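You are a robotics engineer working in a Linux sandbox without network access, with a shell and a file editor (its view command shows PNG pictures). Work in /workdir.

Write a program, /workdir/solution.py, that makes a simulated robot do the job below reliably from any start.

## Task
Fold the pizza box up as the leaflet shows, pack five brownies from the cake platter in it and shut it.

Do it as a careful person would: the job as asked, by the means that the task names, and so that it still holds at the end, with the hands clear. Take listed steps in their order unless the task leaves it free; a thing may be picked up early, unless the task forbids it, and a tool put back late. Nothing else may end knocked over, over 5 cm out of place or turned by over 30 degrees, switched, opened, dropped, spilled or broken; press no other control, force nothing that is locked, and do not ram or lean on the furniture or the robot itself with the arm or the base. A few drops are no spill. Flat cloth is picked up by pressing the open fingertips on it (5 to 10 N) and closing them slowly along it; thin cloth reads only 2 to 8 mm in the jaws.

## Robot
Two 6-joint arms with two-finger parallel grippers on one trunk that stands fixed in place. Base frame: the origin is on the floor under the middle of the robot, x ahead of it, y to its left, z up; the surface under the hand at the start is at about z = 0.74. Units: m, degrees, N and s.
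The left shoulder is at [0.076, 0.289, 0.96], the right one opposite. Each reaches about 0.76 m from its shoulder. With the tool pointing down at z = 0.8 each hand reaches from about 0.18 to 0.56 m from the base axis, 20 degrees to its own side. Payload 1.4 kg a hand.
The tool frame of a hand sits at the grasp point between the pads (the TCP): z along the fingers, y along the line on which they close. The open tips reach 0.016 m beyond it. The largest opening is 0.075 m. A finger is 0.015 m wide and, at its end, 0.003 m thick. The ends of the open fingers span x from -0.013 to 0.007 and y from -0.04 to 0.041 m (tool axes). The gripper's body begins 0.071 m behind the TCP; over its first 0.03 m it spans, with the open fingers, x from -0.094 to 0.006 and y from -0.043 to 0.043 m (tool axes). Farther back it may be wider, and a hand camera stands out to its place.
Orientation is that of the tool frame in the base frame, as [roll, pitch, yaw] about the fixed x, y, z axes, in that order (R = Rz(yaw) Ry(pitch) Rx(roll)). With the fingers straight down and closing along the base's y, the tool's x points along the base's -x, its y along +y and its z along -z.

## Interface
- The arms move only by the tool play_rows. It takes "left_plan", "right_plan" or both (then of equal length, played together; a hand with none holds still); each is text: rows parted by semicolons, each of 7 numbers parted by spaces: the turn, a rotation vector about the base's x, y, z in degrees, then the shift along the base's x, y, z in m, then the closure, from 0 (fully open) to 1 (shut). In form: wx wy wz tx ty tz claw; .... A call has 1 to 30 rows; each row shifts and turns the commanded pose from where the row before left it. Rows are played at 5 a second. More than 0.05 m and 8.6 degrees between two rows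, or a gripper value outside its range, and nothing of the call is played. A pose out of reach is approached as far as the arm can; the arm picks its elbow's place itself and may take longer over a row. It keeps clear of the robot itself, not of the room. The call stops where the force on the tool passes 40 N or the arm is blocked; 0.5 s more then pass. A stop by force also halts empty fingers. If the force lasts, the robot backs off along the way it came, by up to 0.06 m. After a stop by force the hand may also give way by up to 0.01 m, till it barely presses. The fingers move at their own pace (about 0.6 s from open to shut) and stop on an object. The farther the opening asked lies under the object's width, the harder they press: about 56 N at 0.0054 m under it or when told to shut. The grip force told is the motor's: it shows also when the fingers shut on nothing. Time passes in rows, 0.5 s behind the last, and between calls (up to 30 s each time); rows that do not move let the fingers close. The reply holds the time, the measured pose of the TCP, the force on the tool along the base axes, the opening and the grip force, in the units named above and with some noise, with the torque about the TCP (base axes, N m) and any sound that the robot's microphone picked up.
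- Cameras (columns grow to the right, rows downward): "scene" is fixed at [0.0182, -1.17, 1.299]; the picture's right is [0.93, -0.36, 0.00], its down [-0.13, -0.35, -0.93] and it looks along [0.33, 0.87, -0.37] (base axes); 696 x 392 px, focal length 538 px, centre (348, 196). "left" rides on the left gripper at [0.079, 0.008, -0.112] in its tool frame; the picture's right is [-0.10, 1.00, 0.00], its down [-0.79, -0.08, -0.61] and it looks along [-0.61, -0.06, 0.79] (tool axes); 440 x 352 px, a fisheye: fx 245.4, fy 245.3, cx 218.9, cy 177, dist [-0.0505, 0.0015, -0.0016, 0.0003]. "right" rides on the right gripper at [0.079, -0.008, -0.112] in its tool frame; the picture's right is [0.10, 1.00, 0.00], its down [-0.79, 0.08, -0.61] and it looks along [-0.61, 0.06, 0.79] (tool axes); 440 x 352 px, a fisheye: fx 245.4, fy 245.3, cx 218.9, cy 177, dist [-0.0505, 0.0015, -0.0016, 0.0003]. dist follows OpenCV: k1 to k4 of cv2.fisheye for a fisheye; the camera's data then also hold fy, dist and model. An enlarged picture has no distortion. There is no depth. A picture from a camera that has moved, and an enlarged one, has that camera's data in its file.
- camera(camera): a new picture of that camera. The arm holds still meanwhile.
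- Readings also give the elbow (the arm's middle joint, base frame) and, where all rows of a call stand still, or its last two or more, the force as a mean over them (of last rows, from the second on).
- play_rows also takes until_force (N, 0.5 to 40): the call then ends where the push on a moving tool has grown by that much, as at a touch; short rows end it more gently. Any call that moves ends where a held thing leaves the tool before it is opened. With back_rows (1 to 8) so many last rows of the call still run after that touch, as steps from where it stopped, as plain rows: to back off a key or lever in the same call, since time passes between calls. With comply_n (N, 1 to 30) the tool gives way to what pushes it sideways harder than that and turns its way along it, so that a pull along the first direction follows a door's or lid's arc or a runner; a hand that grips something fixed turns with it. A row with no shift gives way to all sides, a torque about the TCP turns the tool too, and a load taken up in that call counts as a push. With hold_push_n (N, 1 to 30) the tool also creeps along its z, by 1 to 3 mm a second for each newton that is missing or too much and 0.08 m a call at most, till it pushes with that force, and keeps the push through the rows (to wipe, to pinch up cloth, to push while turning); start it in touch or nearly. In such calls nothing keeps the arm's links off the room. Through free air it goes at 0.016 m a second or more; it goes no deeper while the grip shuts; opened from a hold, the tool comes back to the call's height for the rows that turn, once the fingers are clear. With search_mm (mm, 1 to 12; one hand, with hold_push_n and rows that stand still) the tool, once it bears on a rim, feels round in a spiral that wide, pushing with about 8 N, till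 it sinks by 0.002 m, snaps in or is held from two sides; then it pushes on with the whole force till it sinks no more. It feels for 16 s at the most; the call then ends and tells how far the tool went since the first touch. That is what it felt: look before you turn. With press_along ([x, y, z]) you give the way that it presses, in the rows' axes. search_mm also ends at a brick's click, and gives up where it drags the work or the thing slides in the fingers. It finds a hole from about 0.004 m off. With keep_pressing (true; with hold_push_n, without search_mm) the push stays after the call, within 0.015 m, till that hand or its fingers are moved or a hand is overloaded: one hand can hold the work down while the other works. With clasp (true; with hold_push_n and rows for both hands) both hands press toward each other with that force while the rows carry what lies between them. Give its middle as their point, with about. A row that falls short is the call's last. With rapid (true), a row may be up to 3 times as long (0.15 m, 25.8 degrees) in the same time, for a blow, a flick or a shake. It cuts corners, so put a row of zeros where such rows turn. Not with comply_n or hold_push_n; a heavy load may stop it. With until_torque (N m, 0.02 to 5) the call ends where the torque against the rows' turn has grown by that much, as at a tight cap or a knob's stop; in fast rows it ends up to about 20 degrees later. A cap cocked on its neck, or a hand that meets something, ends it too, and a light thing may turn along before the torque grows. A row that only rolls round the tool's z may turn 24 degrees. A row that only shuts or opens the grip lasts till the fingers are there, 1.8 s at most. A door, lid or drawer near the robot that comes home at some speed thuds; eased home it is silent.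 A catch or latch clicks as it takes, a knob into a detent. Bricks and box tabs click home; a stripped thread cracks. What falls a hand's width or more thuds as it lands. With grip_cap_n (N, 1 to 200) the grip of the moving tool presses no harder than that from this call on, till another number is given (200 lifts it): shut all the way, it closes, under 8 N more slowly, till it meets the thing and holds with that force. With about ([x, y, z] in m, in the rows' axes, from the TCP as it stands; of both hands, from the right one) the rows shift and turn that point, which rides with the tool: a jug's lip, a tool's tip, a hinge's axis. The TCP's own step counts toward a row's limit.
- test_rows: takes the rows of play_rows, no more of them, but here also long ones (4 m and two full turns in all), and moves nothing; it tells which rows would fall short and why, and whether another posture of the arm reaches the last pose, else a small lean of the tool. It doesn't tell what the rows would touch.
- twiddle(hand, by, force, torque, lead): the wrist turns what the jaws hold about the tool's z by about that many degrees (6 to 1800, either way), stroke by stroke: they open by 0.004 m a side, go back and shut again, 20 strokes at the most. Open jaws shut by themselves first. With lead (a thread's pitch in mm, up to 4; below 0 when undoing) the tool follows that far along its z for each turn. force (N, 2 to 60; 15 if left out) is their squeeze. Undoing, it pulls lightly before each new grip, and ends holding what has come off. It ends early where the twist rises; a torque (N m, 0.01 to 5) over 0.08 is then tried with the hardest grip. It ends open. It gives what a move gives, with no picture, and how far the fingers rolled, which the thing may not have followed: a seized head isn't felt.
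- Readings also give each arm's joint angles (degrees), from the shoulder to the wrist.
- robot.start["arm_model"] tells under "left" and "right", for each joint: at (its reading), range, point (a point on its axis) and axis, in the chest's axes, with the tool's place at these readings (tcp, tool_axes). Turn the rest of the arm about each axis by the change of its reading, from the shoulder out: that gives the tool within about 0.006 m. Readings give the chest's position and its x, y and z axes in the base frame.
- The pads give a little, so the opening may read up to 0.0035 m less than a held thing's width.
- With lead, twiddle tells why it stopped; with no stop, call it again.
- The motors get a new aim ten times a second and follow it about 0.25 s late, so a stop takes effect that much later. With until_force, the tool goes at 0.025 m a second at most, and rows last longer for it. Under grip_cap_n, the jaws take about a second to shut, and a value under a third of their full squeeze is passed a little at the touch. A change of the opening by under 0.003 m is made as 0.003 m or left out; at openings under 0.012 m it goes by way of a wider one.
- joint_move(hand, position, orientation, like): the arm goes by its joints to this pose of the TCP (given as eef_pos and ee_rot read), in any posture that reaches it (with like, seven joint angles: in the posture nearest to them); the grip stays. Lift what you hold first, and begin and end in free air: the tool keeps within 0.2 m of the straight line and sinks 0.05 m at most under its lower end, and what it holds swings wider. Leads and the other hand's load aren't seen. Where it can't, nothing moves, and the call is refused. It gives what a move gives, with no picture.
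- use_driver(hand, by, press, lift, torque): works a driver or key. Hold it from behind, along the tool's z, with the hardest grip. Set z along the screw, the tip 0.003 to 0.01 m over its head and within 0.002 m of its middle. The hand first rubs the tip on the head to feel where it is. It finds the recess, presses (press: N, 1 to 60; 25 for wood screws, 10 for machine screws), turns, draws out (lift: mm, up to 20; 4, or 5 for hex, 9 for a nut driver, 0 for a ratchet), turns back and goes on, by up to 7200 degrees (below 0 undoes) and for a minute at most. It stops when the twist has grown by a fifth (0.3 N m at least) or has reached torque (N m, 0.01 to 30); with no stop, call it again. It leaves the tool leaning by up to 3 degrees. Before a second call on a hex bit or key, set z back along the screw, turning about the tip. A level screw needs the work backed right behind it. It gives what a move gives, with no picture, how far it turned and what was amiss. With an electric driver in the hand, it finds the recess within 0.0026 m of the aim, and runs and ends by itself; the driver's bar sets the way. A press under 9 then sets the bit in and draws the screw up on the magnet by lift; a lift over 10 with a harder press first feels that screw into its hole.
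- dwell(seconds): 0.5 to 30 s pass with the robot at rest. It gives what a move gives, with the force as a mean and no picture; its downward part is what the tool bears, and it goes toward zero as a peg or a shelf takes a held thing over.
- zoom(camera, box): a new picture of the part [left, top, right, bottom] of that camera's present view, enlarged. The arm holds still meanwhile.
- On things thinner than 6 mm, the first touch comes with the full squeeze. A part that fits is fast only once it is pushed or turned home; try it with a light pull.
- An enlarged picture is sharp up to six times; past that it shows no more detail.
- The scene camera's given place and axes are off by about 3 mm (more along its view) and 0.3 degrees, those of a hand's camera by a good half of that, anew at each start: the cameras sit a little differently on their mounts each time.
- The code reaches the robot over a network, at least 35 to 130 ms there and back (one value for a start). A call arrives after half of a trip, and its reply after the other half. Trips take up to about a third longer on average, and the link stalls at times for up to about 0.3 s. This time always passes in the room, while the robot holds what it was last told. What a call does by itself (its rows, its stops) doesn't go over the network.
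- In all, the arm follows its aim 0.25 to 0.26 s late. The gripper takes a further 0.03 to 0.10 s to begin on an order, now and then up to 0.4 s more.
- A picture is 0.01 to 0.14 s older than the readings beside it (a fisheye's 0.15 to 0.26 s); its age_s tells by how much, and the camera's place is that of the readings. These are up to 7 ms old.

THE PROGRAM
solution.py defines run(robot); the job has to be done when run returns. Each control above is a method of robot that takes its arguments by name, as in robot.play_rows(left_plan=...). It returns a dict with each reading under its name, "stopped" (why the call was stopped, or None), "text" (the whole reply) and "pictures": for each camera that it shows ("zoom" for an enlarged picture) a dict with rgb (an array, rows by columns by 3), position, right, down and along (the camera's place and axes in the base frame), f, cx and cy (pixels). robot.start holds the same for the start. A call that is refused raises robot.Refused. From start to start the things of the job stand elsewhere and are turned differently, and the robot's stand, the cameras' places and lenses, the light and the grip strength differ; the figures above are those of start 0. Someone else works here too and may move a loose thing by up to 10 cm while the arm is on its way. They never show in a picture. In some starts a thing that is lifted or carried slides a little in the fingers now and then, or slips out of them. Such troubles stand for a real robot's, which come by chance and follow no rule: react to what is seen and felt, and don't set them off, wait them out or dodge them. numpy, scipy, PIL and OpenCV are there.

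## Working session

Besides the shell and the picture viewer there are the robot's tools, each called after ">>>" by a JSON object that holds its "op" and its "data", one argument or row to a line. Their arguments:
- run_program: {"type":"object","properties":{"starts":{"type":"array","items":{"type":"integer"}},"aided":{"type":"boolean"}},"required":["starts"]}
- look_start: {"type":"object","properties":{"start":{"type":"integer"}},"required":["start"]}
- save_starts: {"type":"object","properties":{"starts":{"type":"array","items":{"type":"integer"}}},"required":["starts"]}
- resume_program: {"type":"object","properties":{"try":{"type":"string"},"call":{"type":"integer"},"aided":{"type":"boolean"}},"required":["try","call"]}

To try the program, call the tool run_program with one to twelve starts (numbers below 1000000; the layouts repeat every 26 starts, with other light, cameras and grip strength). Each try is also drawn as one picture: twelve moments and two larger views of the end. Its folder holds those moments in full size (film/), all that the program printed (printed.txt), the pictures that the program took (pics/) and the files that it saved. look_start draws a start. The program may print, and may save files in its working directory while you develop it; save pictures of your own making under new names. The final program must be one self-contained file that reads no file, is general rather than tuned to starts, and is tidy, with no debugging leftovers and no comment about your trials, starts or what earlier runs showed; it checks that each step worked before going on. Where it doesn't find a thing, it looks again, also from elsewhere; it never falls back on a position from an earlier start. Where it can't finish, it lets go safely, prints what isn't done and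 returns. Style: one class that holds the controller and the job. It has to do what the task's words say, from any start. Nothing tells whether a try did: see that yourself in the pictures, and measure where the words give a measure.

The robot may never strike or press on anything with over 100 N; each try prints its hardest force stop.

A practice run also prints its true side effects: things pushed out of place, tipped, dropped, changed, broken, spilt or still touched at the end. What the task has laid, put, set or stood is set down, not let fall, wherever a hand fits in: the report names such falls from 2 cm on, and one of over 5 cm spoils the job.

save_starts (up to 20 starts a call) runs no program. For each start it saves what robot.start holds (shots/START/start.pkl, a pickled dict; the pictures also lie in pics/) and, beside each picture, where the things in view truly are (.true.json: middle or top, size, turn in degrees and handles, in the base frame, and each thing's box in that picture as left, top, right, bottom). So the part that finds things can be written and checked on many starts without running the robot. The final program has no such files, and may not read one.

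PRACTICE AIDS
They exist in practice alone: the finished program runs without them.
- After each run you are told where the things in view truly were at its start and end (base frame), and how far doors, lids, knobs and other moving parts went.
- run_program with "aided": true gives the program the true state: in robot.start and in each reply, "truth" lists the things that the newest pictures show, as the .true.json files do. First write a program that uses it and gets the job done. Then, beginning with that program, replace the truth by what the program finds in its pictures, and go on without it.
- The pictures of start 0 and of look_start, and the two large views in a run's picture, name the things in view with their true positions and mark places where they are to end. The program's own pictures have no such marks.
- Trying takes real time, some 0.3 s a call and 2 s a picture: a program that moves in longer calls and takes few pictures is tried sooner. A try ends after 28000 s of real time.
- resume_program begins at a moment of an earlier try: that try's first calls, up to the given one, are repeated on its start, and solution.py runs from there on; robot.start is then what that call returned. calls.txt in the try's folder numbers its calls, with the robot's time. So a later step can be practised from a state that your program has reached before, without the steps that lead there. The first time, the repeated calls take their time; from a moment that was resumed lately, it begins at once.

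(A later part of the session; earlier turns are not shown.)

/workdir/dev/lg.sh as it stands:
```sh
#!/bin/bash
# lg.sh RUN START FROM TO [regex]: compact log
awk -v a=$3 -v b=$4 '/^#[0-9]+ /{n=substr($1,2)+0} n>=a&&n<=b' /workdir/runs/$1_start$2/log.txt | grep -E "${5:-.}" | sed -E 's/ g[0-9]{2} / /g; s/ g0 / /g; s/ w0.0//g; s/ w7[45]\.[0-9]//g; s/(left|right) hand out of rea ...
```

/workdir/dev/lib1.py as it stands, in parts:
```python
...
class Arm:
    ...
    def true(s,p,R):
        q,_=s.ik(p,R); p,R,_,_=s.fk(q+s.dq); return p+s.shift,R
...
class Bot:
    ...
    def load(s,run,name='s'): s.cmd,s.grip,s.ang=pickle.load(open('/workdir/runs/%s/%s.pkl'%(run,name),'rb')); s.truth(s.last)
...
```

```bash
cd /workdir; ls runs/086_start6; grep -n -i "stage" runs/086_start6/log.txt | head; head -c 1500 runs/086_start6/printed.txt | tail -c 300; for n in 6 13 21 4; do echo == $n; grep -i -E "stage" runs/086_start$n/log.txt | tr '\n' ' ' | cut -c1-400; echo; done
```

```text
calls.txt
film
film.png
log.txt
pics
pics.pkl
printed.txt
snaps.pkl
solution.py
trace.pkl
15:MARK stage1 #17 t22 
109:MARK stage2 #89 t156 nBE=-3 fBE=-5 nS=76 fS=76 fFE=-5 nFE=-3
146:MARK stage3 #121 t216 nBE=-42 fBE=-37 nS=94 fS=92 fFE=-34 nFE=-42
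183:MARK stage4 #152 t277 nBE=84 fBE=87 nS=92 fS=83 fFE=79 nFE=78
424:MARK stage5 #391 t741 nBE=84 fBE=87 nS=91 fS=91 FW=90 WT=87 IW=92 fFE=90 nFE=90
505:MARK stage6 #473 t935 BW=24 L=-18 nBE=84 nW=86 fBE=87 fW=87 nS=90 fS=91 FL=103 FW=90 WT=74 IW=105 fFE=90 nFE=90
600:MARK stage7 #583 t1096 BW=24 L=-19 nBE=84 nW=86 fBE=87 fW=87 nS=90 fS=91 FL=103 FW=90 WT=74 IW=105 fFE=90 nFE=90
622:MARK stage8 #604 t1152 BW=24 L=-20 nBE=84 nW=86 fBE=87 fW=87 nS=90 fS=91 FL=103 FW=90 WT=73 IW=106 fFE=90 nFE=90
7; stage5 #391 t741; stage6 #473 t935; stage7 #583 t1096; stage8 #604 t1152; MARK stop #604 t1152 BW=24 L=-20 nBE=84 nW=86 fBE=87 fW=87 nS=90 fS=91 FL=103 FW=90 WT=73 IW=106 fFE=90 nFE=90; MARK end #606 t1156 BW=24 L=-20 nBE=84 nW=86 fBE=87 fW=87 nS=90 fS=91 FL=103 FW=90 WT=73 IW=106 fFE=90 nFE=90; == 6
MARK stage1 #17 t22  MARK stage2 #89 t156 nBE=-3 fBE=-5 nS=76 fS=76 fFE=-5 nFE=-3 MARK stage3 #121 t216 nBE=-42 fBE=-37 nS=94 fS=92 fFE=-34 nFE=-42 MARK stage4 #152 t277 nBE=84 fBE=87 nS=92 fS=83 fFE=79 nFE=78 MARK stage5 #391 t741 nBE=84 fBE=87 nS=91 fS=91 FW=90 WT=87 IW=92 fFE=90 nFE=90 MARK stage6 #473 t935 BW=24 L=-18 nBE=84 nW=86 fBE=87 fW=87 nS=90 fS=91 FL=103 FW=90 WT=74 IW=105 fFE=90 nFE=9

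== 13
MARK stage1 #17 t20  MARK stage2 #121 t227 nS=75 fFE=-4 fBE=-4 fS=76 MARK stage3 #141 t269 nBE=-42 nS=94 nFE=-42 fFE=-30 fBE=-33 fS=91 MARK stage4 #172 t330 nBE=84 nS=91 nFE=80 fFE=79 fBE=88 fS=82 MARK stage5 #371 t726 nBE=84 nS=89 nFE=90 IW=98 WT=81 FW=90 fFE=90 fBE=87 fS=89 MARK stage6 #444 t895 nBE=84 nS=88 nW=86 nFE=88 L=2 IW=72 WT=48 FW=76 FL=101 fFE=89 fW=86 fBE=88 fS=89 MARK stage7 #688 t12

== 21
MARK stage1 #17 t22  MARK stage2 #128 t250 nS=73 fFE=-2 fS=76 fBE=-2 MARK stage3 #147 t289 nBE=-40 nFE=-40 nS=93 fFE=-11 fS=86 fBE=-11 MARK stage4 #179 t351 nBE=88 nFE=76 nS=92 fFE=81 fS=79 fBE=88 MARK stage5 #234 t458 nBE=87 nFE=90 nS=91 FW=90 WT=83 IW=96 fFE=90 fS=83 fBE=87 MARK stage6 #301 t612 nBE=88 nFE=90 nW=86 nS=90 FW=90 WT=72 IW=107 FL=95 fFE=90 fS=89 fW=87 fBE=88 MARK stage7 #501 t860 nB

== 4
MARK stage1 #17 t21  MARK stage2 #102 t202 nS=75 nBE=-4 nFE=-4 fBE=-4 fS=76 fFE=-4 MARK stage3 #119 t238 nS=94 nBE=-42 nFE=-42 fBE=-42 fS=94 fFE=-42 MARK stage4 #151 t300 nS=90 nBE=85 nFE=80 fBE=86 fS=87 fFE=78 MARK stage5 #203 t402 nS=92 nBE=85 nFE=90 FW=90 WT=86 IW=93 fBE=86 fS=84 fFE=90 MARK stage6 #274 t573 nS=89 nBE=85 nFE=90 FW=90 nW=86 WT=74 IW=105 FL=96 L=6 fBE=87 fS=91 fFE=90 fW=88 MARK s
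```

```bash
cd /workdir; W=170 dev/lg.sh 086 6 473 585 | grep -v "^SEE\|cam" | head -100; grep -v "^#" runs/086_start6/calls.txt | head -3
```

```text
#473 leave_box B304,119,-1.0 WT=74 |l -17,98,74 w39.5 F-1,-0,-0 
MARK stage6 #473 BW=24 L=-18 nBE=84 nW=86 fBE=87 fW=87 nS=90 fS=91 FL=103 FW=90 WT=74 IW=105 fFE=90 nFE=90
#474 park |r 9,-568,222 F0,-0,-0 
#475 overhead |l 20,-24,230 F1,-1,1 
#477 overhead |l 40,-20,222 F-1,1,-1 
#479 park |l 9,331,224 F0,1,1 
#480 overhead |r 17,-218,228 F0,0,-1 
#482 overhead |r 40,-222,224 F-2,-1,-1 
#484 pick |r 218,-362,123 w71.8 F-0,0,1 
#486 pick |r 218,-363,53 w71.8 F1,0,1 
#487 pick |r 213,-361,47 w71.8 F-0,0,0 
#489 pick |r 216,-360,46 w71.8 F-2,-0,-0 
#490 pick |r 216,-361,10 w71.8 F-1,0,1 
#492 pick |r 216,-360,8 w39.8 g6 F1,-1,1 
#492 pick |r 216,-360,8 w39.8 g6 F1,-1,1 
#493 pick |r 211,-360,77 w39.8 g5 F-1,-0,-2 
#494 carry |r 37,-40,79 w39.8 g6 F-1,-1,0 
#495 place SEE r ok 0.88 129 est 287,122,-0.2 FW~90(90)±2 WT~78(74)±4 IW~100(105)±9 BW~20(24)±1 L~-2(-19)±1 FL~94(103)±5 fS~90(91)±1 fFE~81(90)±3 fBE~87(87)±3 fW~84(87)±3
#496 place |r 38,-42,78 w39.8 g6 F-1,-2,0 
#497 place |r 40,-41,9 w39.8 g5 F-1,0,-1 
#498 place |r 40,-54,5 w39.5 g5 F-0,0,4 
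#499 place |r 39,-58,3 w61.6 F1,1,0 
#500 place |r 39,-59,81 w61.6 F0,0,-1 
#501 look_in |r 0,-31,187 w73.6 F0,1,-0 
#502 look_in SEE r ok 0.85 177 est 288,123,-0.3 FW~89(90)±1 WT~76(74)±4 IW~90(105)±10 BW~21(24)±2 L~-2(-19)±1 FL~94(103)±6 fS~90(91)±1 fFE~81(90)±2 fBE~87(87)±4 fW~84(87)
#503 pick |r 224,-287,122 w69.7 F1,0,0 
#505 pick |r 220,-288,55 w69.7 F0,-0,1 
#506 pick |r 215,-288,46 w69.7 F-2,-0,-0 
#508 pick |r 217,-286,46 w69.7 F-1,-1,1 
#509 pick |r 219,-288,11 w69.7 F0,-0,1 
#510 pick |r 218,-289,7 w41.6 g3 F0,1,3 
#511 pick |r 216,-288,77 w41.6 g3 F-0,-0,-1 
#513 carry |r -40,-40,80 w40.8 F-0,-0,0 
#513 carry |r -40,-40,80 w40.8 F-0,-0,0 
#514 place SEE r ok 0.87 130 est 289,122,-0.4 FW~89(90)±1 WT~73(74)±4 IW~106(105)±11 BW~22(24)±1 L~-2(-19)±1 FL~94(103)±7 fS~90(91)±1 fFE~80(90)±2 fBE~87(87)±4 fW~84(87)±
#515 place |r -40,-59,83 w61.9 F1,1,-1 
#516 look_in |r -1,-35,190 w73.8 F-1,-3,-1 
#517 look_in SEE r ok 0.85 177 est 290,122,-0.5 FW~89(90)±1 WT~70(74)±4 IW~96(105)±10 BW~22(24)±2 L~-2(-19)±1 FL~94(103)±7 fS~90(91)±1 fFE~80(90)±2 fBE~87(87)±4 fW~84(87)
#518 pick |r 208,-213,116 w70.7 F0,-0,-1 
#520 pick |r 207,-205,55 w70.7 F1,0,2 
#521 pick |r 201,-210,44 w70.7 F-1,-0,0 
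#522 pick |r 201,-208,47 w70.7 F-1,-0,-0 
#524 pick |r 206,-206,47 w70.7 F1,-0,1 
#525 pick |r 205,-206,8 w70.7 F-1,-0,1 
#526 pick |r 207,-206,5 w41.3 g3 F2,0,2 
#527 pick |r 203,-208,74 w41.1 g3 F1,1,-1 
#528 carry |r 38,8,80 w41.1 g3 F-1,-1,0 
#529 place SEE r ok 0.65 99 est 288,122,-0.4 FW~89(90)±1 WT~69(74)±4 IW~106(105)±3 BW~22(24)±2 L~-2(-19)±1 FL~94(103)±8 fS~91(91)±1 fFE~80(90)±2 fBE~87(87)±4 fW~84(87)±4 
#530 place |r 39,10,80 w41.1 g3 F0,0,0 
#531 place |r 41,9,11 w41.1 g3 F1,1,0 
#533 place |r 41,-11,5 w40.6 g4 F1,3,0 
#533 place |r 41,-11,5 w40.6 g4 F1,3,0 
#534 place |r 41,-16,4 w61.6 F-0,0,-1 
#535 place |r 40,-17,81 w61.6 F-1,-0,-1 
#536 look_in |r -1,-32,189 F1,1,0 
#537 look_in SEE r ok 0.86 181 est 288,122,-0.4 FW~89(90)±1 WT~65(74)±4 IW~106(105)±4 BW~22(24)±2 L~-2(-19)±1 FL~94(103)±8 fS~90(91)±1 fFE~80(90)±2 fBE~87(87)±4 fW~84(87)
#538 pick L=-19 |r 217,-135,119 w71.0 F3,2,0 
#540 pick |r 213,-128,54 w71.0 F2,1,1 
#542 pick |r 213,-131,45 w71.0 F0,-0,0 
#543 pick |r 213,-127,7 w71.0 g1 F-1,0,2 
#545 pick |r 215,-129,7 w39.8 F1,-0,2 
#545 pick |r 215,-129,7 w39.8 F1,-0,2 
#546 pick |r 212,-128,75 w69.7 F2,2,-1 
#547 pick |r 212,-129,109 w69.7 F2,2,1 
#549 pick |r 218,-130,44 w69.7 F1,1,0 
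#551 pick |r 216,-128,43 w69.7 F-0,0,0 
#552 pick |r 217,-131,6 w69.7 F-2,-0,2 
#553 pick |r 218,-131,6 w39.8 g2 F-2,0,2 
#554 pick |r 215,-131,72 w39.8 g3 F2,2,-0 
#555 carry |r -41,15,78 w39.8 g3 F-1,-2,-1 
#556 carry |r -41,17,81 w39.8 g2 F0,-0,-0 
#557 place SEE r ok 0.73 110 est 287,122,-0.3 FW~89(90)±1 WT~63(74)±4 IW~107(105)±4 BW~22(24)±2 L~-2(-19)±1 FL~94(103)±9 fS~90(91)±1 fFE~80(90)±2 fBE~87(87)±4 fW~84(87)±4
#558 place |r -39,18,82 w39.8 g3 F1,1,0 
#559 place |r -41,16,9 w39.8 g3 F0,-0,0 
#560 place |r -40,1,6 w39.5 g1 F-0,1,3 
#561 place B303,119,-1.0 |r -39,-2,6 w62.4 F1,1,0 
#562 place |r -40,-7,82 w62.4 F-1,-2,-1 
#563 look_in |r -1,-35,189 w73.1 F-1,-2,-1 
#564 look_in SEE r ok 0.96 198 est 289,122,-0.4 FW~89(90)±1 WT~59(74)±4 IW~107(105)±4 BW~22(24)±3 L~-2(-19)±1 FL~94(103)±9 fS~90(91)±1 fFE~80(90)±2 fBE~87(87)±5 fW~84(87)
#565 park |r 16,-572,227 w73.1 F0,-1,0 
#566 pick |l 213,-56,115 w68.9 F2,-1,0 
#568 pick |l 209,-57,49 w68.9 F1,1,1 
#570 pick |l 207,-57,43 w68.9 F-2,2,0 
#571 pick |l 211,-58,5 w68.9 F-0,0,2 
#572 pick |l 211,-55,5 w40.0 g5 F0,1,2 
#574 pick |l 208,-56,71 w40.0 g5 F-1,0,-1 
#574 pick |l 208,-56,71 w40.0 g5 F-1,0,-1 
#575 carry |l 39,57,80 w40.0 g5 F0,-1,-1 
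#576 place SEE l ok 0.82 63 est 287,121,-0.3 FW~89(90)±1 WT~59(74)±4 IW~107(105)±4 BW~22(24)±3 L~-2(-19)±1 FL~94(103)±10 fS~90(91)±1 fFE~80(90)±2 fBE~87(87)±5 fW~84(87)±4
#577 place |l 39,57,79 w40.0 g5 F1,-0,-0 
#578 place |l 38,55,8 w40.0 g5 F-0,-0,-0 
#579 place |l 40,50,4 w40.0 g4 F-0,1,2 
#580 place |l 39,49,5 w61.9 F0,-0,-0 
#581 place |l 38,49,83 w61.9 F1,0,-0 
#582 look_in |l -4,1,192 w73.8 F-1,1,-0 
#583 look_in SEE l ok 0.82 121 est 286,122,-0.4 FW~89(90)±1 WT~59(74)±4 IW~107(105)±4 BW~27(24)±2 L~-2(-19)±1 FL~94(103)±10 fS~89(91)±1 fFE~80(90)±2 fBE~87(87)±5 fW~84(87
MARK stage7 #583 BW=24 L=-19 nBE=84 nW=86 fBE=87 fW=87 nS=90 fS=91 FL=103 FW=90 WT=74 IW=105 fFE=90 nFE=90
#584 take_box |l -15,100,101 w39.8 F1,1,1 
#585 take_box SEE l ok 0.82 193 est 286,122,-0.3 FW~89(90)±1 WT~57(74)±4 IW~107(105)±4 BW~26(24)±2 L~-2(-19)±1 FL~94(103)±11 fS~89(91)±1 fFE~81(90)±2 fBE~89(87)±4 fW~85(8
1 0.1 s camera
2 1.9 s play_rows
3 4.3 s play_rows
```

View /workdir/runs/086_start6/film.png

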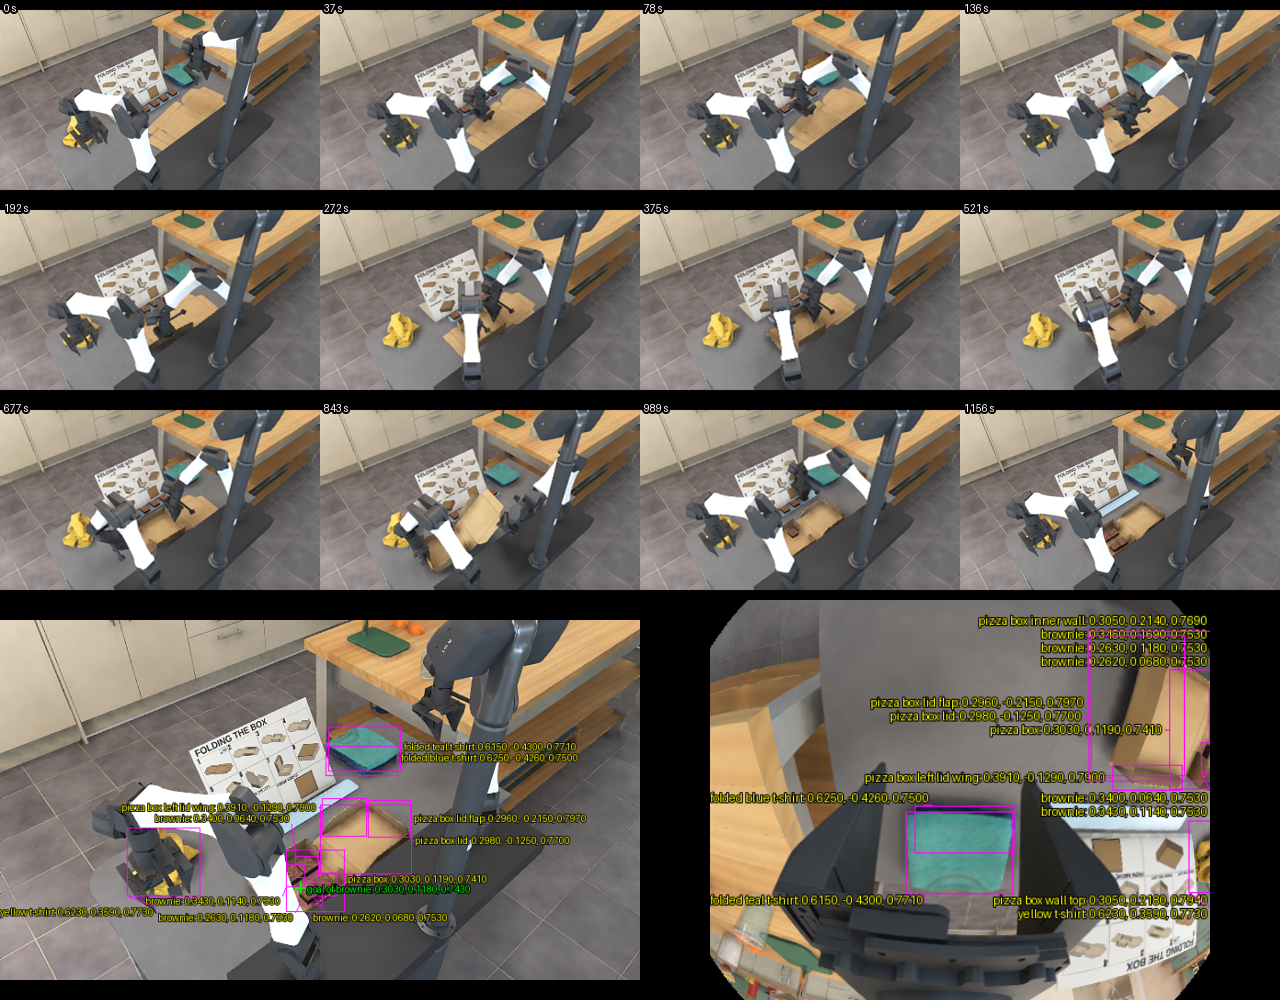

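```bash
cd /workdir; python3 - <<'E'
import pickle
T=pickle.load(open('runs/086_start6/trace.pkl','rb')); print(type(T),len(T)); t=T[513] if isinstance(T,list) else None
for i in (512,513,514):
    t=T[i]; print({k:(v if k!='truth' else '') for k,v in t.items() if k in('text','stopped','name','call')} if isinstance(t,dict) else [type(x) for x in t])
E
for n in 4 13 21; do echo == $n; a=$(grep "MARK stage6" runs/086_start$n/log.txt | grep -o "#[0-9]*" | tr -d '#'); b=$(grep "MARK stage7" runs/086_start$n/log.txt | grep -o "#[0-9]*" | tr -d '#'); dev/lg.sh 086 $n $a $b | grep -E " (pick|carry|place) " | grep -v SEE | grep -E " w[345][0-9]" | sed -E 's/ F.*//; s/\|//; s/ (pick|carry|place)/ \1/' | awk '{printf "%s; ", $0}' | sed -E 's/(pick|carry|place) [A-Za-z]*[-=0-9,.]* ?([lr]) /\2 /g' | cut -c1-2200; echo; done
```

```text
<class 'list'> 607
[<class 'int'>, <class 'str'>, <class 'dict'>, <class 'dict'>]
[<class 'int'>, <class 'str'>, <class 'dict'>, <class 'dict'>]
[<class 'int'>, <class 'str'>, <class 'dict'>, <class 'dict'>]
== 4
#294 r 301,-229,14 w39.5 g6; #294 r 301,-229,14 w39.5 g6; #295 r 295,-230,75 w39.5 g6; #296 r 38,-42,81 w39.5 g6; #298 r 41,-41,79 w39.5 g6; #299 r 38,-41,77 w39.5 g6; #300 r 39,-41,81 w39.5 g6; #301 r 43,-37,21 w39.5 g6; #302 r 42,-48,10 w39.5 g6; #313 r 320,-150,11 w41.2 g4; #314 r 314,-152,73 w41.2 g4; #315 r -41,-39,84 w41.2 g4; #316 r -41,-41,79 w41.2 g4; #318 r -41,-41,81 w41.2 g3; #319 r -40,-37,17 w41.2 g3; #320 r -38,-51,8 w41.2 g4; #335 l 315,-77,11 w39.5 g6; #335 l 315,-77,11 w39.5 g6; #336 l 312,-75,77 w39.5 g6; #337 l 40,18,80 w39.5 g6; #339 l 39,18,80 w39.5 g6; #340 l 41,17,15 w39.5 g6; #341 l 43,-5,14 w39.5 g6; #353 l 312,0,10 w40.9 g5; #354 l 309,-0,76 w40.9 g4; #355 l -39,18,81 w40.9 g4; #357 l -39,17,82 w40.9 g4; #358 l -39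,16,11 w40.9 g4; #359 l -40,-6,8 w40.9 g4; #374 l 318,80,11 w39.5 g6; #374 l 318,80,11 w39.5 g6; #375 l 312,80,75 w39.5 g6; #376 l 41,60,80 w39.5 g6; #377 l 38,56,80 w39.5 g6; #378 l 39,57,81 w39.5 g6; #380 l 41,56,81 w39.5 g6; #381 l 39,55,13 w39.5 g7; #382 l 41,49,11 w39.5 g6; 

== 13
#464 r 310,-361,12 w41.0 g4; #465 r 305,-363,76 w41.0 g5; #466 r 40,-38,78 w41.0 g5; #467 r 40,-40,79 w41.0 g5; #469 r 38,-40,80 w41.0 g4; #470 r 41,-40,19 w41.0 g5; #471 r 40,-50,9 w41.0 g5; #483 r 299,-290,17 w41.6 g4; #484 r 293,-291,79 w41.6 g4; #485 r -41,-39,85 w41.6 g4; #486 r -41,-42,79 w41.6 g4; #487 r -40,-40,80 w41.6 g4; #489 r -40,-40,80 w41.6 g4; #490 r -36,-35,19 w41.6 g4; #491 r -37,-48,13 w41.6 g4; #567 r 298,-224,11 w39.8 g1; #567 r 298,-224,11 w39.8 g1; #568 r 293,-226,73 w40.2 g3; #569 r 38,18,84 w40.2 g3; #571 r 41,17,83 w40.2 g3; #575 r 41,19,14 w40.0 g1; #575 r 41,19,14 w40.0 g1; #575 r 41,19,14 w40.0 g1; #575 r 41,19,14 w40.0 g1; #576 r 42,1,9 w40.0 g1; #600 r 299,-147,10 w42.2 g4; #601 r 293,-149,80 w42.2 g3; #602 r -42,17,82 w42.2 g4; #604 r -43,13,75 w42.2 g4; #605 r -41,18,82 w42.2 g3; #606 r -37,21,19 w42.2 g3; #607 r -39,3,9 w42.2 g3; #676 l 296,-70,12 w41.2 g4; #677 l 292,-66,70 w41.2 g4; #678 l 37,55,78 w41.2 g4; #679 l 35,57,77 w41.2 g4; #680 l 38,57,80 w41.2 g4; #682 l 40,56,79 w41.2 g4; #683 place B416,127,0.0; #684 l 40,49,9 w41.2 g4; 

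== 21
#320 r 315,-367,12 w39.7 g7; #320 r 315,-367,12 w39.7 g7; #321 r 308,-368,75 w39.7 g7; #322 r 40,-42,81 w39.7 g7; #324 r 37,-44,78 w39.7 g7; #325 r 38,-40,79 w39.7 g7; #326 r 42,-38,12 w39.7 g6; #327 r 42,-49,9 w39.7 g6; #340 r 308,-284,13 w39.1 g6; #340 r 308,-284,13 w39.1 g6; #341 r 301,-285,74 w39.1 g8; #342 r -41,-39,81 w39.1 g7; #344 r -39,-40,79 w39.1 g8; #345 r -39,-38,18 w39.1 g7; #346 r -39,-49,11 w39.1 g8; #358 r 304,-204,12 w42.2 g4; #359 r 299,-205,72 w42.0 g3; #360 r 39,19,84 w42.0 g3; #362 r 42,17,83 w42.0 g3; #363 r 39,19,15 w42.0 g3; #364 r 40,0,10 w42.2 g4; #375 r 312,-131,14 w42.0 g4; #376 r 307,-134,71 w42.0 g4; #377 r -41,16,83 w42.0 g3; #379 r -41,16,81 w42.0 g3; #380 r -38,20,19 w42.0 g3; #382 r -40,3,11 w40.7 g4; #382 r -40,3,11 w40.7 g4; #396 l 323,-53,20 w39.1 g7; #396 l 323,-53,20 w39.1 g7; #397 l 316,-51,76 w39.1 g7; #398 l 39,56,81 w39.1 g7; #400 l 38,55,79 w39.1 g7; #401 l 39,57,80 w39.1 g7; #402 l 41,54,17 w39.1 g7; #403 l 41,52,16 w39.1 g7; 
```

```bash
cd /workdir; python3 - <<'E'
import pickle,numpy as np
for n,calls in ((6,(1,484,510,512,513,514,517,539,541,545,548,553,564)),(13,(1,492,495,500,520,566,567,575,578))):
  T=pickle.load(open('runs/086_start%d/trace.pkl'%n,'rb')); print('==',n,T[513][3].keys() if n==6 else '')
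  for i in calls:
    t=[x for x in T if x[0]==i][0]; tr=t[3].get('truth') or []
    print(i,t[1],[( *np.round(np.array(b.get('middle',b.get('top')))*1e3).astype(int).tolist(),int(b.get('turn',0) or 0),{k:v for k,v in b.items() if k not in('middle','top','turn','name','box','size','boxes')} or '') for b in tr if 'brownie' in b['name']] if tr else '', (t[3].get('stopped') or '')[:100])
  print([b for b in T[1][3].get('truth',[]) if 'brownie' in b['name']][:1])
E
```

```text
== 6 dict_keys(['stopped', 'text', 'time_s', 'left_eef_pos', 'left_ee_rot', 'left_contact_force', 'left_ft_torque', 'left_grip_width', 'left_gripper_force', 'left_joint angles', 'left_elbow', 'right_eef_pos', 'right_ee_rot', 'right_contact_force', 'right_ft_torque', 'right_grip_width', 'right_gripper_force', 'right_joint angles', 'right_elbow', "right joints allow a turn about the tool's z of", 'chest position', 'chest axes', 'stops so far'])
1 camera  
484 play_rows  
510 play_rows  
512 play_rows  stopped in row 20 (right hand): the held thing left the tool; the commanded pose is now the measured
513 play_rows  
514 camera  
517 camera  
539 camera  
541 camera  
545 play_rows  
548 camera  
553 play_rows  
564 camera  
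[]
== 13 
1 camera  
492 play_rows  
495 camera  
500 camera  
520 play_rows  
566 play_rows  stopped in row 6 (right hand): the held thing left the tool; the commanded pose is now the measured 
567 play_rows  
575 play_rows  
578 play_rows  
[]
```

```bash
cd /workdir; python3 - <<'E'
import pickle,numpy as np
T=pickle.load(open('runs/086_start6/trace.pkl','rb'))
for i in (491,511,512,544): 
    t=[x for x in T if x[0]==i][0]; print(i,t[2].get('right_plan','')[-200:],{k:v for k,v in t[2].items() if 'plan' not in k}); print(t[3]['text'][:420]); print([l for l in t[3]['text'].split('\n') if 'sound' in l or 'stops' in l])
T=pickle.load(open('runs/086_start13/trace.pkl','rb'))
for t in T:
    if 560<t[0]<580 and t[3].get('stopped'): print(t[0],t[3]['stopped'][:80], t[3]['right_grip_width'], t[3]['right_gripper_force'])
E
W=130 dev/lg.sh 086 13 491 578 | grep -v "SEE\|overhead\|park" | cut -c1-70 | paste - - | head -45
```

```text
491  0.00000 0.00000 0.00000 0.46667;0.00000 0.00000 0.00000 0.00000 0.00000 0.00000 0.46667;0.00000 0.00000 0.00000 0.00000 0.00000 0.00000 0.46667;0.00000 0.00000 0.00000 0.00000 0.00000 0.00000 0.46667 {'grip_cap_n': 5}
time_s: 959.7
left_eef_pos: [0.3148, 0.4591, 0.9824]
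left_ee_rot: [178.1, 3.6, 179.6]
left_contact_force: [1.2, -0.4, 0.2]
left_mean force: [0.96, 0.21, 0.29]
left_ft_torque: [0.03, 0.04, -0.01]
left_grip_width: 0.0749
left_gripper_force: 0.2
left_joint angles: [-28.0, 10.7, 0.0, 91.8, 73.4, 90.0, -28.3]
left_elbow: [0.1209, 0.332, 1.2192]
right_eef_pos: [0.5136, -0.249, 0.7681]
right_ee_rot: [-179.9, 10.0, -178.4]
r
['stops so far: 36, the hardest at 50 N']
511 .00143 0.03118 0.46667;-0.00117 0.00429 0.00000 -0.00046 -0.00013 0.01880 0.46667;-0.00103 0.00379 -0.00000 -0.00048 -0.00013 0.01879 0.46667;-0.00086 0.00315 0.00000 -0.00049 -0.00013 0.01878 0.46667 {}
time_s: 990.0
left_eef_pos: [0.3148, 0.459, 0.9823]
left_ee_rot: [178.0, 3.5, 179.6]
left_contact_force: [-0.5, 0.4, 0.4]
left_ft_torque: [-0.01, 0.01, 0.0]
left_grip_width: 0.0749
left_gripper_force: 0.0
left_joint angles: [-27.9, 10.7, 0.0, 91.8, 73.4, 90.1, -28.3]
left_elbow: [0.1209, 0.332, 1.2192]
right_eef_pos: [0.5114, -0.1721, 0.8382]
right_ee_rot: [-179.9, 9.6, -178.6]
right_contact_force: [-0.4, -0.3, -0.6]
['stops so far: 36, the hardest at 50 N']
512 08 -0.02310 0.46667;0.00269 -0.00128 -0.00000 -0.00003 -0.00006 -0.01500 0.46667;0.00100 -0.00048 0.00000 -0.00001 -0.00002 -0.00500 0.46667;0.00000 -0.00000 0.00000 -0.00000 -0.00000 -0.00000 0.46667 {}
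time_s: 994.9
left_eef_pos: [0.3148, 0.459, 0.9824]
left_ee_rot: [178.0, 3.5, 179.6]
left_contact_force: [-1.1, 0.0, -0.4]
left_ft_torque: [0.03, 0.02, -0.03]
left_grip_width: 0.0749
left_gripper_force: 0.1
left_joint angles: [-27.9, 10.7, 0.0, 91.8, 73.4, 90.1, -28.3]
left_elbow: [0.1209, 0.332, 1.2192]
right_eef_pos: [0.2597, 0.0888, 0.8398]
right_ee_rot: [-179.1, 7.0, -88.0]
right_contact_force: [-0.9, -1.2, 0.3]

['stops so far: 36, the hardest at 50 N']
544 00 0.00000 0.00000 0.46667;0.00000 -0.00000 -0.00000 0.00000 0.00000 0.00000 0.46667;0.00000 -0.00000 -0.00000 0.00000 0.00000 0.00000 0.46667;0.00000 -0.00000 -0.00000 0.00000 0.00000 0.00000 0.46667 {'grip_cap_n': 5}
time_s: 1038.7
left_eef_pos: [0.3148, 0.4591, 0.9825]
left_ee_rot: [178.0, 3.5, 179.6]
left_contact_force: [-0.1, 0.0, 0.1]
left_mean force: [-0.13, 0.06, -0.15]
left_ft_torque: [-0.01, -0.01, -0.01]
left_grip_width: 0.0749
left_gripper_force: 0.1
left_joint angles: [-28.0, 10.7, 0.0, 91.8, 73.4, 90.1, -28.3]
left_elbow: [0.1209, 0.332, 1.2192]
right_eef_pos: [0.5084, -0.0105, 0.7681]
right_ee_rot: [179.7, 22.2, -178
['stops so far: 36, the hardest at 50 N']
566 stopped in row 6 (right hand): the held thing left the tool; the commanded pose  0.0402 0.0
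572 stopped in row 6 (right hand): the held thing left the tool; the commanded pose  0.0402 2.2
573 stopped in row 3 (right hand): the held thing left the tool; the commanded pose  0.0404 3.7
574 stopped in row 3 (right hand): the held thing left the tool; the commanded pose  0.04 1.0
#491 place |r -37,-48,13 w41.6 g4 F-0,1,2 	#492 place |r -40,-56,9 w61.6 F-0,0,-1 
#493 place |r -42,-58,87 w61.6 F-1,-1,-1 	#494 look_in |r 3,-96,170 F1,1,0 
#496 pick |r 301,-217,128 w70.6 F-1,-2,1 	#498 pick |r 295,-216,58 w70.6 F0,0,-0 
#499 pick |r 294,-220,52 w70.6 F-0,-0,1 	#501 pick |r 296,-216,127 w70.6 F0,1,1 
#503 pick |r 288,-217,52 w70.6 F-1,-1,1 	#505 pick |r 293,-217,129 w70.6 F1,1,1 
#507 pick |r 290,-220,53 w70.6 F-1,-1,0 	#509 look_in |r -47,-46,178 w73.6 F-0,-0,0 
#511 pick |r 298,-144,120 w70.6 F0,0,0 	#513 pick |r 292,-147,60 w70.6 F0,-0,0 
#514 pick |r 288,-149,54 w70.6 F1,1,0 	#516 pick |r 288,-147,126 w70.6 F-1,0,0 
#518 pick |r 288,-145,59 w70.6 F-0,-1,-0 	#519 pick |r 289,-147,58 w70.6 F-0,0,0 
#520 pick |r 285,-146,47 w70.6 F-3,-1,0 	MISS r 6
#522 pick |r 288,-147,119 w70.6 F3,2,0 	#524 pick |r 288,-147,54 w70.6 F-0,-0,0 
#526 look_in |r -46,-42,179 w73.6 F1,2,-0 	#529 pick |l 300,-69,128 w69.0 F1,-1,0 
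#532 pick |r 289,-135,128 w70.6 F1,0,0 	#534 pick |r 287,-150,55 w70.6 F0,0,0 
#536 pick |r 287,-148,134 w70.6 F1,1,1 	#538 pick |r 287,-147,53 w70.6 F-3,-1,1 
#541 look_in |l -37,-0,186 F-1,1,-0 	#552 pick |r 300,-226,132 w70.6 F0,1,1 
#554 pick |r 300,-228,58 w70.6 F1,1,-0 	#555 pick |r 298,-226,49 w70.6 F-0,-1,1 
#556 pick |r 301,-227,53 w70.6 F-2,0,0 	#558 pick |r 302,-224,137 w70.6 F0,1,1 
#559 pick |r 299,-228,117 w70.6 F-2,-1,-0 	#561 pick |r 297,-225,59 w70.6 F-1,0,1 
#562 pick |r 294,-226,51 w70.6 F2,1,-1 	#564 pick |r 297,-223,49 w70.6 F-2,-1,1 
#565 pick |r 298,-223,10 w70.6 F-4,-2,1 	#567 pick |r 298,-224,11 w39.8 g1 F-1,-1,-0 
#567 pick |r 298,-224,11 w39.8 g1 F-1,-1,-0 	#568 pick |r 293,-226,73 w40.2 g3 F1,0,-1 
#569 carry |r 38,18,84 w40.2 g3 F-0,0,-0 	#571 place |r 41,17,83 w40.2 g3 F1,0,0 
#575 place |r 41,19,14 w40.0 g1 F0,1,1 	#575 place |r 41,19,14 w40.0 g1 F0,1,1 
#575 place |r 41,19,14 w40.0 g1 F0,1,1 	#575 place |r 41,19,14 w40.0 g1 F0,1,1 
#576 place |r 42,1,9 w40.0 g1 F1,-0,2 	#577 place B416,125,-1.0 |r 43,-0,9 w62.0 F1,1,0 
#578 place |r 40,-6,85 w62.0 F0,1,-1 	
```

```bash
cd /workdir; python3 - <<'E'
import json,glob,pickle,numpy as np
for n in (6,13,4,21):
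    f=glob.glob('shots/%d/pics/*scene*.true.json'%n)+glob.glob('shots/%d/*scene*.true.json'%n)
    J=json.load(open(f[0])); J=J if isinstance(J,list) else J.get('things',J)
    print(n,[{k:v for k,v in b.items() if k not in('name','box')} for b in J if 'brownie' in b['name']][:2])
S=pickle.load(open('runs/086_start6/pics.pkl','rb')); print(type(S),len(S)); k=list(S)[-1] if isinstance(S,dict) else -1; print(k,type(S[k]), S[k].keys() if isinstance(S[k],dict) else [type(x) for x in S[k]])
E
ls runs/086_start6/pics | tail -5; grep -n "truth" dev/*.py | head
```

```text
6 [{'centre': [0.515, -0.095, 0.757], 'size': [0.048, 0.048, 0.02], 'yaw': -91.0, 'tilt': 0, 'foot_top_z': [0.747, 0.767]}, {'centre': [0.514, -0.017, 0.757], 'size': [0.048, 0.048, 0.02], 'yaw': -92.0, 'tilt': 0, 'foot_top_z': [0.747, 0.767]}]
13 [{'centre': [0.716, -0.172, 0.757], 'size': [0.048, 0.048, 0.02], 'yaw': -88.0, 'tilt': 0, 'foot_top_z': [0.747, 0.767]}, {'centre': [0.714, -0.017, 0.757], 'size': [0.048, 0.048, 0.02], 'yaw': -92.0, 'tilt': 0, 'foot_top_z': [0.747, 0.767]}]
4 [{'centre': [0.665, -0.1, 0.757], 'size': [0.048, 0.048, 0.02], 'yaw': -87.0, 'tilt': 0, 'foot_top_z': [0.747, 0.767]}, {'centre': [0.666, -0.022, 0.757], 'size': [0.048, 0.048, 0.02], 'yaw': -88.0, 'tilt': 0, 'foot_top_z': [0.747, 0.767]}]
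21 [{'centre': [0.664, -0.017, 0.757], 'size': [0.048, 0.048, 0.02], 'yaw': -92.0, 'tilt': 0, 'foot_top_z': [0.747, 0.767]}, {'centre': [0.666, 0.06, 0.757], 'size': [0.048, 0.048, 0.02], 'yaw': -87.0, 'tilt': 0, 'foot_top_z': [0.747, 0.767]}]
<class 'list'> 72
-1 <class 'dict'> dict_keys(['n', 'hand', 'pic', 'state', 'spread', 'reading', 'aim', 'sighted', 'ang', 'box'])
640_left.png
643_left.json
643_left.png
662_left.json
662_left.png
dev/exp0.py:3:    return {t['name'][10:]:t['now'] for t in r.get('truth',[]) if 'now' in t and abs(t['now'])>=1}
dev/exp0.py:4:def boxtruth(r):
dev/exp0.py:5:    t=[t for t in r['truth'] if t['name']=='pizza box']
dev/exp0.py:11:            c,y,_=boxtruth(robot.start); B=c[:2]; yaw=y+180
dev/exp0.py:25:        r=s.last; print(tag,angles(r),boxtruth(r),'F',r[h+'_contact_force'],'lag',(s.pose(h)[0]-s.cmd[h][0])*1e3)
dev/fake.py:10:        s.start['truth']=json.load(open(glob.glob('/workdir/shots/%d/**/*scene*.true.json'%(n%26),recursive=True)[0]))['things']
dev/fake.py:14:            s.start.update(d['reading']); s.start['time_s']=s.t; s.start['truth']=[]
dev/fake.py:26:        s.t+=n*0.2+0.6; r['time_s']=s.t; r.pop('truth',None); s.r=r; return r
dev/lib0.py:38:        s.L.append(dict(tag=tag,cam=c,pic=p,cmd=dict(s.cmd),r=s.last,truth=r.get('truth')))
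dev/lib1.py:53:        s.B=A(0.376,0.053,0.74); s.RB=rv([0,0,1.3]); s.yaw=1.3; s.truth(s.last)
```

```bash
cd /workdir; ls runs/086_start6/pics | grep png | tail -32 | tr '\n' ' '; python3 - <<'E'
import pickle,numpy as np,cv2
def get(n,calls):
    S=pickle.load(open('runs/086_start%d/pics.pkl'%n,'rb')); print([s['n'] for s in S][-22:])
E
python3 - <<'E'
import glob,cv2,numpy as np,re
F=sorted(glob.glob('/workdir/runs/086_start6/pics/*.png'))
F=F[-24:]
ims=[cv2.putText(cv2.resize(cv2.imread(f),(275,220)),f.split('/')[-1][:9],(2,12),0,.45,(0,255,255),1) for f in F]
cv2.imwrite('/tmp/a.png',np.concatenate([np.concatenate(ims[i:i+5],1) for i in range(0,20,5)],0))
E
```

```text
493_right.png 499_right.png 511_right.png 517_right.png 531_left.png 533_left.png 536_right.png 538_right.png 540_right.png 543_right.png 550_right.png 557_right.png 559_right.png 562_right.png 570_right.png 573_right.png 575_right.png 579_right.png 585_right.png 593_right.png 595_right.png 597_right.png 605_right.png 607_right.png 614_right.png 621_right.png 624_left.png 626_left.png 633_left.png 640_left.png 643_left.png 662_left.png 
```

View /tmp/a.png

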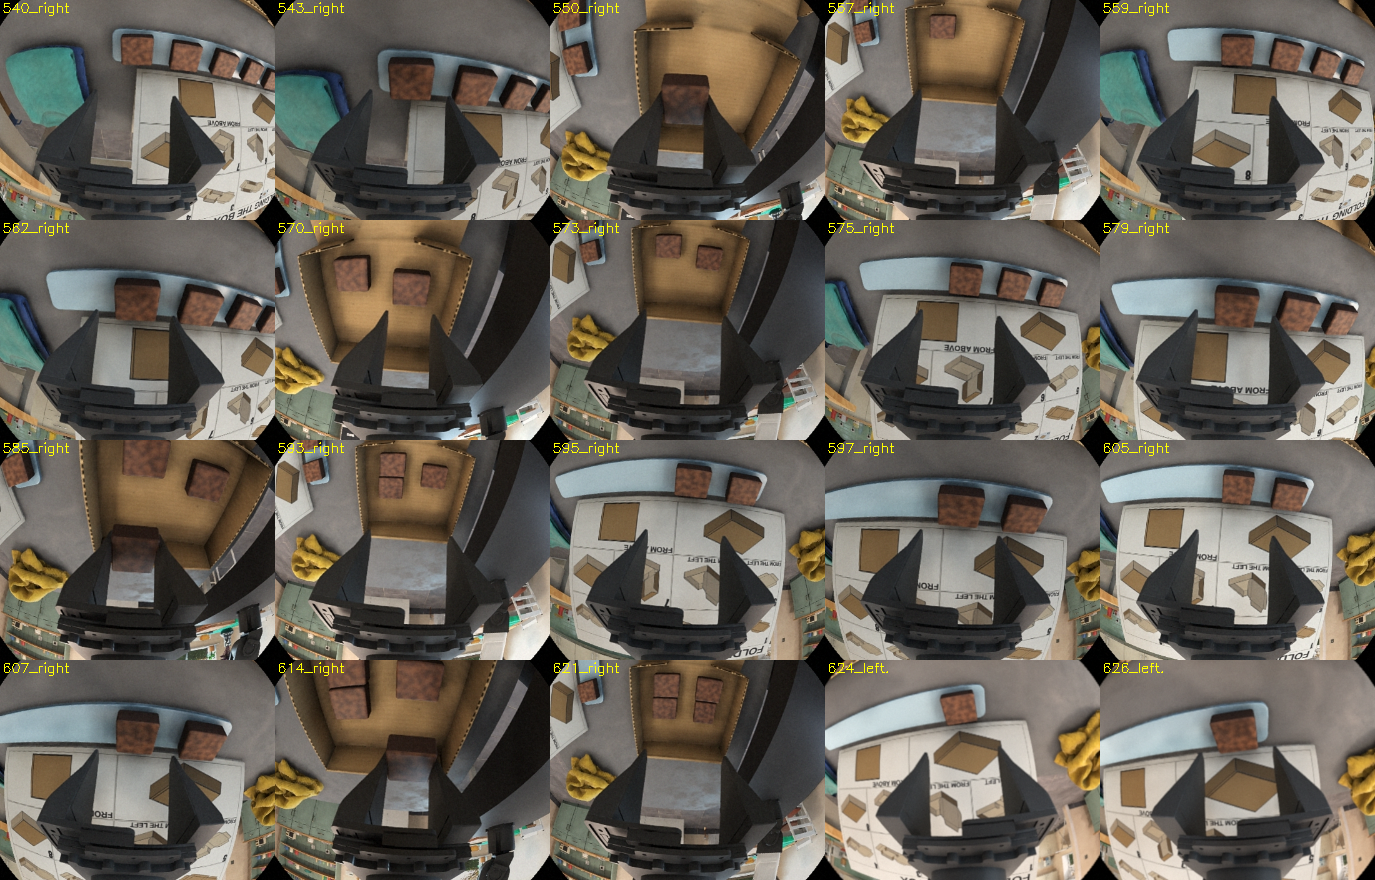

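```bash
cd /workdir; W=125 dev/lg.sh 086 21 402 440 | cut -c1-125 | head -40; W=200 dev/lg.sh 086 12 298 420 | grep -v "FW~" | cut -c1-110 | head -70
```

```text
#402 place |l 41,54,17 w39.1 g7 F-1,2,5 
#403 place |l 41,52,16 w39.1 g7 F-1,2,9 
#404 place |l 38,50,8 w62.2 F0,-1,-0 
#405 place |l 39,50,85 w62.2 F0,0,-1 
#406 look_in |l -3,0,193 w73.1 F-1,1,-1 
#407 look_in SEE l ok 0.88 110 est 348,115,-0.4 FW~89(90)±1 WT~60(72)±3 IW~103(107)±5 BW~22(23)±2 L~-0(-14)±1 FL~94(95)±10 fS
#408 pick |l 45,69,114 w69.1 F1,1,1 
#410 pick |l 41,61,44 w69.1 F-0,0,1 
#412 pick |l 43,60,117 w69.1 F0,-1,1 
#414 pick |l 38,63,45 w69.1 F0,-0,1 
#416 pick |l 41,62,117 w69.1 F1,-0,0 
#418 pick |l 40,63,45 w69.1 F-1,-0,1 
#420 look_in |l -3,-1,192 F-0,2,-1 
#421 look_in SEE l ok 0.89 109 est 348,115,-0.5 FW~89(90)±1 WT~60(72)±3 IW~103(107)±5 BW~21(23)±2 L~-0(-14)±1 FL~94(95)±11 fS
#422 pick |l 41,69,115 w70.8 F0,0,0 
#424 pick |l 43,63,45 w70.8 F2,0,1 
#426 pick |l 39,64,114 w70.8 F0,0,1 
#428 pick |l 38,61,44 w70.8 F0,1,0 
#430 pick |l 40,60,116 w70.8 F0,-0,1 
#432 pick |l 39,62,45 w70.8 F-1,-1,0 
#434 look_in |l -2,-3,190 F-0,0,-0 
#435 look_in SEE l ok 0.92 103 est 348,116,-0.5 FW~89(90)±1 WT~60(72)±3 IW~103(107)±5 BW~21(23)±2 L~-1(-14)±1 FL~94(95)±11 fS
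#436 pick |l 42,67,118 w68.7 F0,-0,1 
#438 pick |l 40,64,47 w68.7 F1,-0,1 
#440 pick |l 41,63,117 w68.7 F-0,1,-0 
#298 fold_fron |l -52,99,88 w26.9 F1,0,-0 
MARK stage5 #298 nBE=88 nS=92 fBE=90 nFE=90 IW=96 WT=83 FW=90 fS=91 fFE=90
#299 take_box |l -22,101,91 w44.7 F-2,1,0 
#301 take_box |l -16,99,61 w44.7 F-0,-1,1 
#302 take_box |l -19,100,58 w44.7 F1,-0,0 
#303 take_box |l -18,100,62 w44.7 F0,1,-0 
#304 take_box |l -17,98,16 w44.7 F0,-0,1 
#305 take_box IW=97 |l -18,97,15 w8.6 F-0,-1,2 
#307 recover B386,23,-1.0 WT=76 IW=103 |r -23,-55,2 F-1,1,20 
#307 park |l -10,122,62 w21.8 F0,-0,-0 
#308 park |l -84,452,220 F-2,-0,-0 
#309 raise_bac B377,21,-2.0 nBE=84 |r 22,-323,249 F1,-1,-0 
#310 present |l -21,97,22 F-1,-1,0 
#311 present |l -17,98,21 F1,1,0 
#312 present |l -16,96,23 F1,1,-1 
#313 hold_stil |l -22,99,12 F1,0,1 
#314 leave_box |l -20,100,70 w39.9 F-0,0,-2 
#315 park |r -53,-613,217 F-0,-1,-0 
#316 take_box |l -19,99,96 w44.1 F0,-0,-0 
#318 take_box |l -18,102,64 w44.1 F-0,0,1 
#319 take_box |l -17,99,64 w44.1 F-1,1,0 
#320 take_box |l -17,96,16 w44.1 F1,0,-0 
#321 take_box B377,19,-2.0 IW=104 |l -17,97,15 w8.6 F1,0,3 
#322 present B380,189,2.0 tilt31 |l -17,99,22 w8.6 F-2,0,-0 
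#323 present B378,188,2.0 tilt31 |l -19,97,22 w8.6 F-1,1,-2 
#324 hold_stil B379,186,2.0 tilt32 |l -18,99,14 w8.6 F0,-1,2 
#325 raise_bac L=-2 |r -20,-350,-61 F-0,-0,1 
#326 raise_bac B380,168,2.0 tilt3 FL=1 L=14 nS=90 |l -17,99,15 w8.6 F0,1,1 |r -21,-289,140 F1,-1,-0 
#327 hold_stil B380,168,2.0 tilt2 |l -15,100,15 w8.8 F1,-1,15 
#328 raise_bac B380,169,2.0 tilt1 L=17 |r -23,-60,179 F-1,-2,0 
#329 raise_bac B380,169,2.0 L=2 |r -26,-401,111 F-0,1,-0 
#330 stand_bac nBE=88 |r -18,-398,309 F0,-0,0 
#332 present B379,311,-20.0 tilt14 IW=105 WT=75 |l -15,98,22 w8.6 F-1,-0,-0 
#333 hold_stil B380,311,-20.0 tilt14 |l -12,100,17 w8.6 F2,0,4 
#334 peer B379,311,-20.0 tilt14 |r 163,-321,178 F-2,-3,-2 
#336 twist |r 124,-275,104 w65.3 F1,0,-0 
#337 twist fW=-1 L=3 |r 123,-275,103 w2.1 F-0,0,-1 
#340 recover B378,310,-20.0 tilt13 WT=74 fW=158 FL=-18 L=1 |l -16,96,16 w8.8 F1,-0,3 
#340 twist |r 66,-284,94 w2.3 F-0,0,1 
#341 twist B378,310,-20.0 tilt14 FL=-7 fW=90 |r 88,-304,203 w25.2 F-1,-2,-2 
#342 stand_bac B379,310,-20.0 tilt14 |r 81,-432,173 F-0,1,2 
#343 present B378,263,-8.0 tilt12 |l -17,98,22 w8.6 F-0,0,-1 
#344 hold_stil B382,263,-8.0 tilt13 |l -14,100,16 w8.6 F-1,-0,3 
#346 recover B381,264,-8.0 tilt13 |l -15,102,16 w8.6 F0,-1,3 
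#346 peer |r -149,-303,201 F1,-1,0 
#348 twist |r -121,-273,113 w65.1 F-1,0,1 
#349 twist B380,264,-8.0 tilt13 nW=27 |r -120,-272,110 w2.5 F-1,-2,-0 
#351 twist B381,262,-8.0 tilt13 IW=107 nW=157 FL=-25 L=-2 |r -64,-277,102 w3.8 F-2,-0,0 
#352 twist B382,261,-8.0 tilt13 FL=-10 nW=86 |r -87,-314,191 w25.2 F-2,0,-1 
#353 peer B382,261,-8.0 tilt14 |r -150,-313,200 F0,0,1 
#355 twist L=0 |r -121,-274,111 w65.1 F1,-0,1 
#356 twist |r -121,-274,110 F0,-0,1 
#358 recover |l -27,91,13 w8.6 F-0,-1,5 
#358 twist |r -148,-334,158 w72.9 F-0,0,-1 
#359 peer |r -149,-315,194 w72.9 F1,-1,-0 
#361 twist B382,261,-8.0 tilt13 |r -121,-274,109 w65.9 F-0,0,0 
#362 twist |r -121,-274,108 F-0,1,0 
#364 recover |l -28,92,13 w8.6 F-3,-0,4 
#364 twist |r -149,-332,155 w72.9 F-1,-0,-1 
GIVEUP the near wing cannot be gripped
MARK stop #364 nBE=88 nW=86 nS=90 fBE=90 fW=90 FL=-10 nFE=90 IW=107 WT=73 FW=90 fS=91 fFE=90
#365 retire |r -150,-333,155 w72.9 F0,0,0 
#366 retire |r -148,-346,201 w72.9 F-0,-0,-2 
#367 park |r 49,-738,27 w72.9 F-1,1,-1 
#368 leave_box B391,261,-8.0 WT=72 |l -16,97,72 w40.1 F-1,0,0 
#369 park |l -103,181,221 F1,1,-0 
MARK end #369 nBE=88 nW=86 nS=90 fBE=90 fW=90 FL=-10 nFE=90 IW=107 WT=72 FW=90 fS=91 fFE=90
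```

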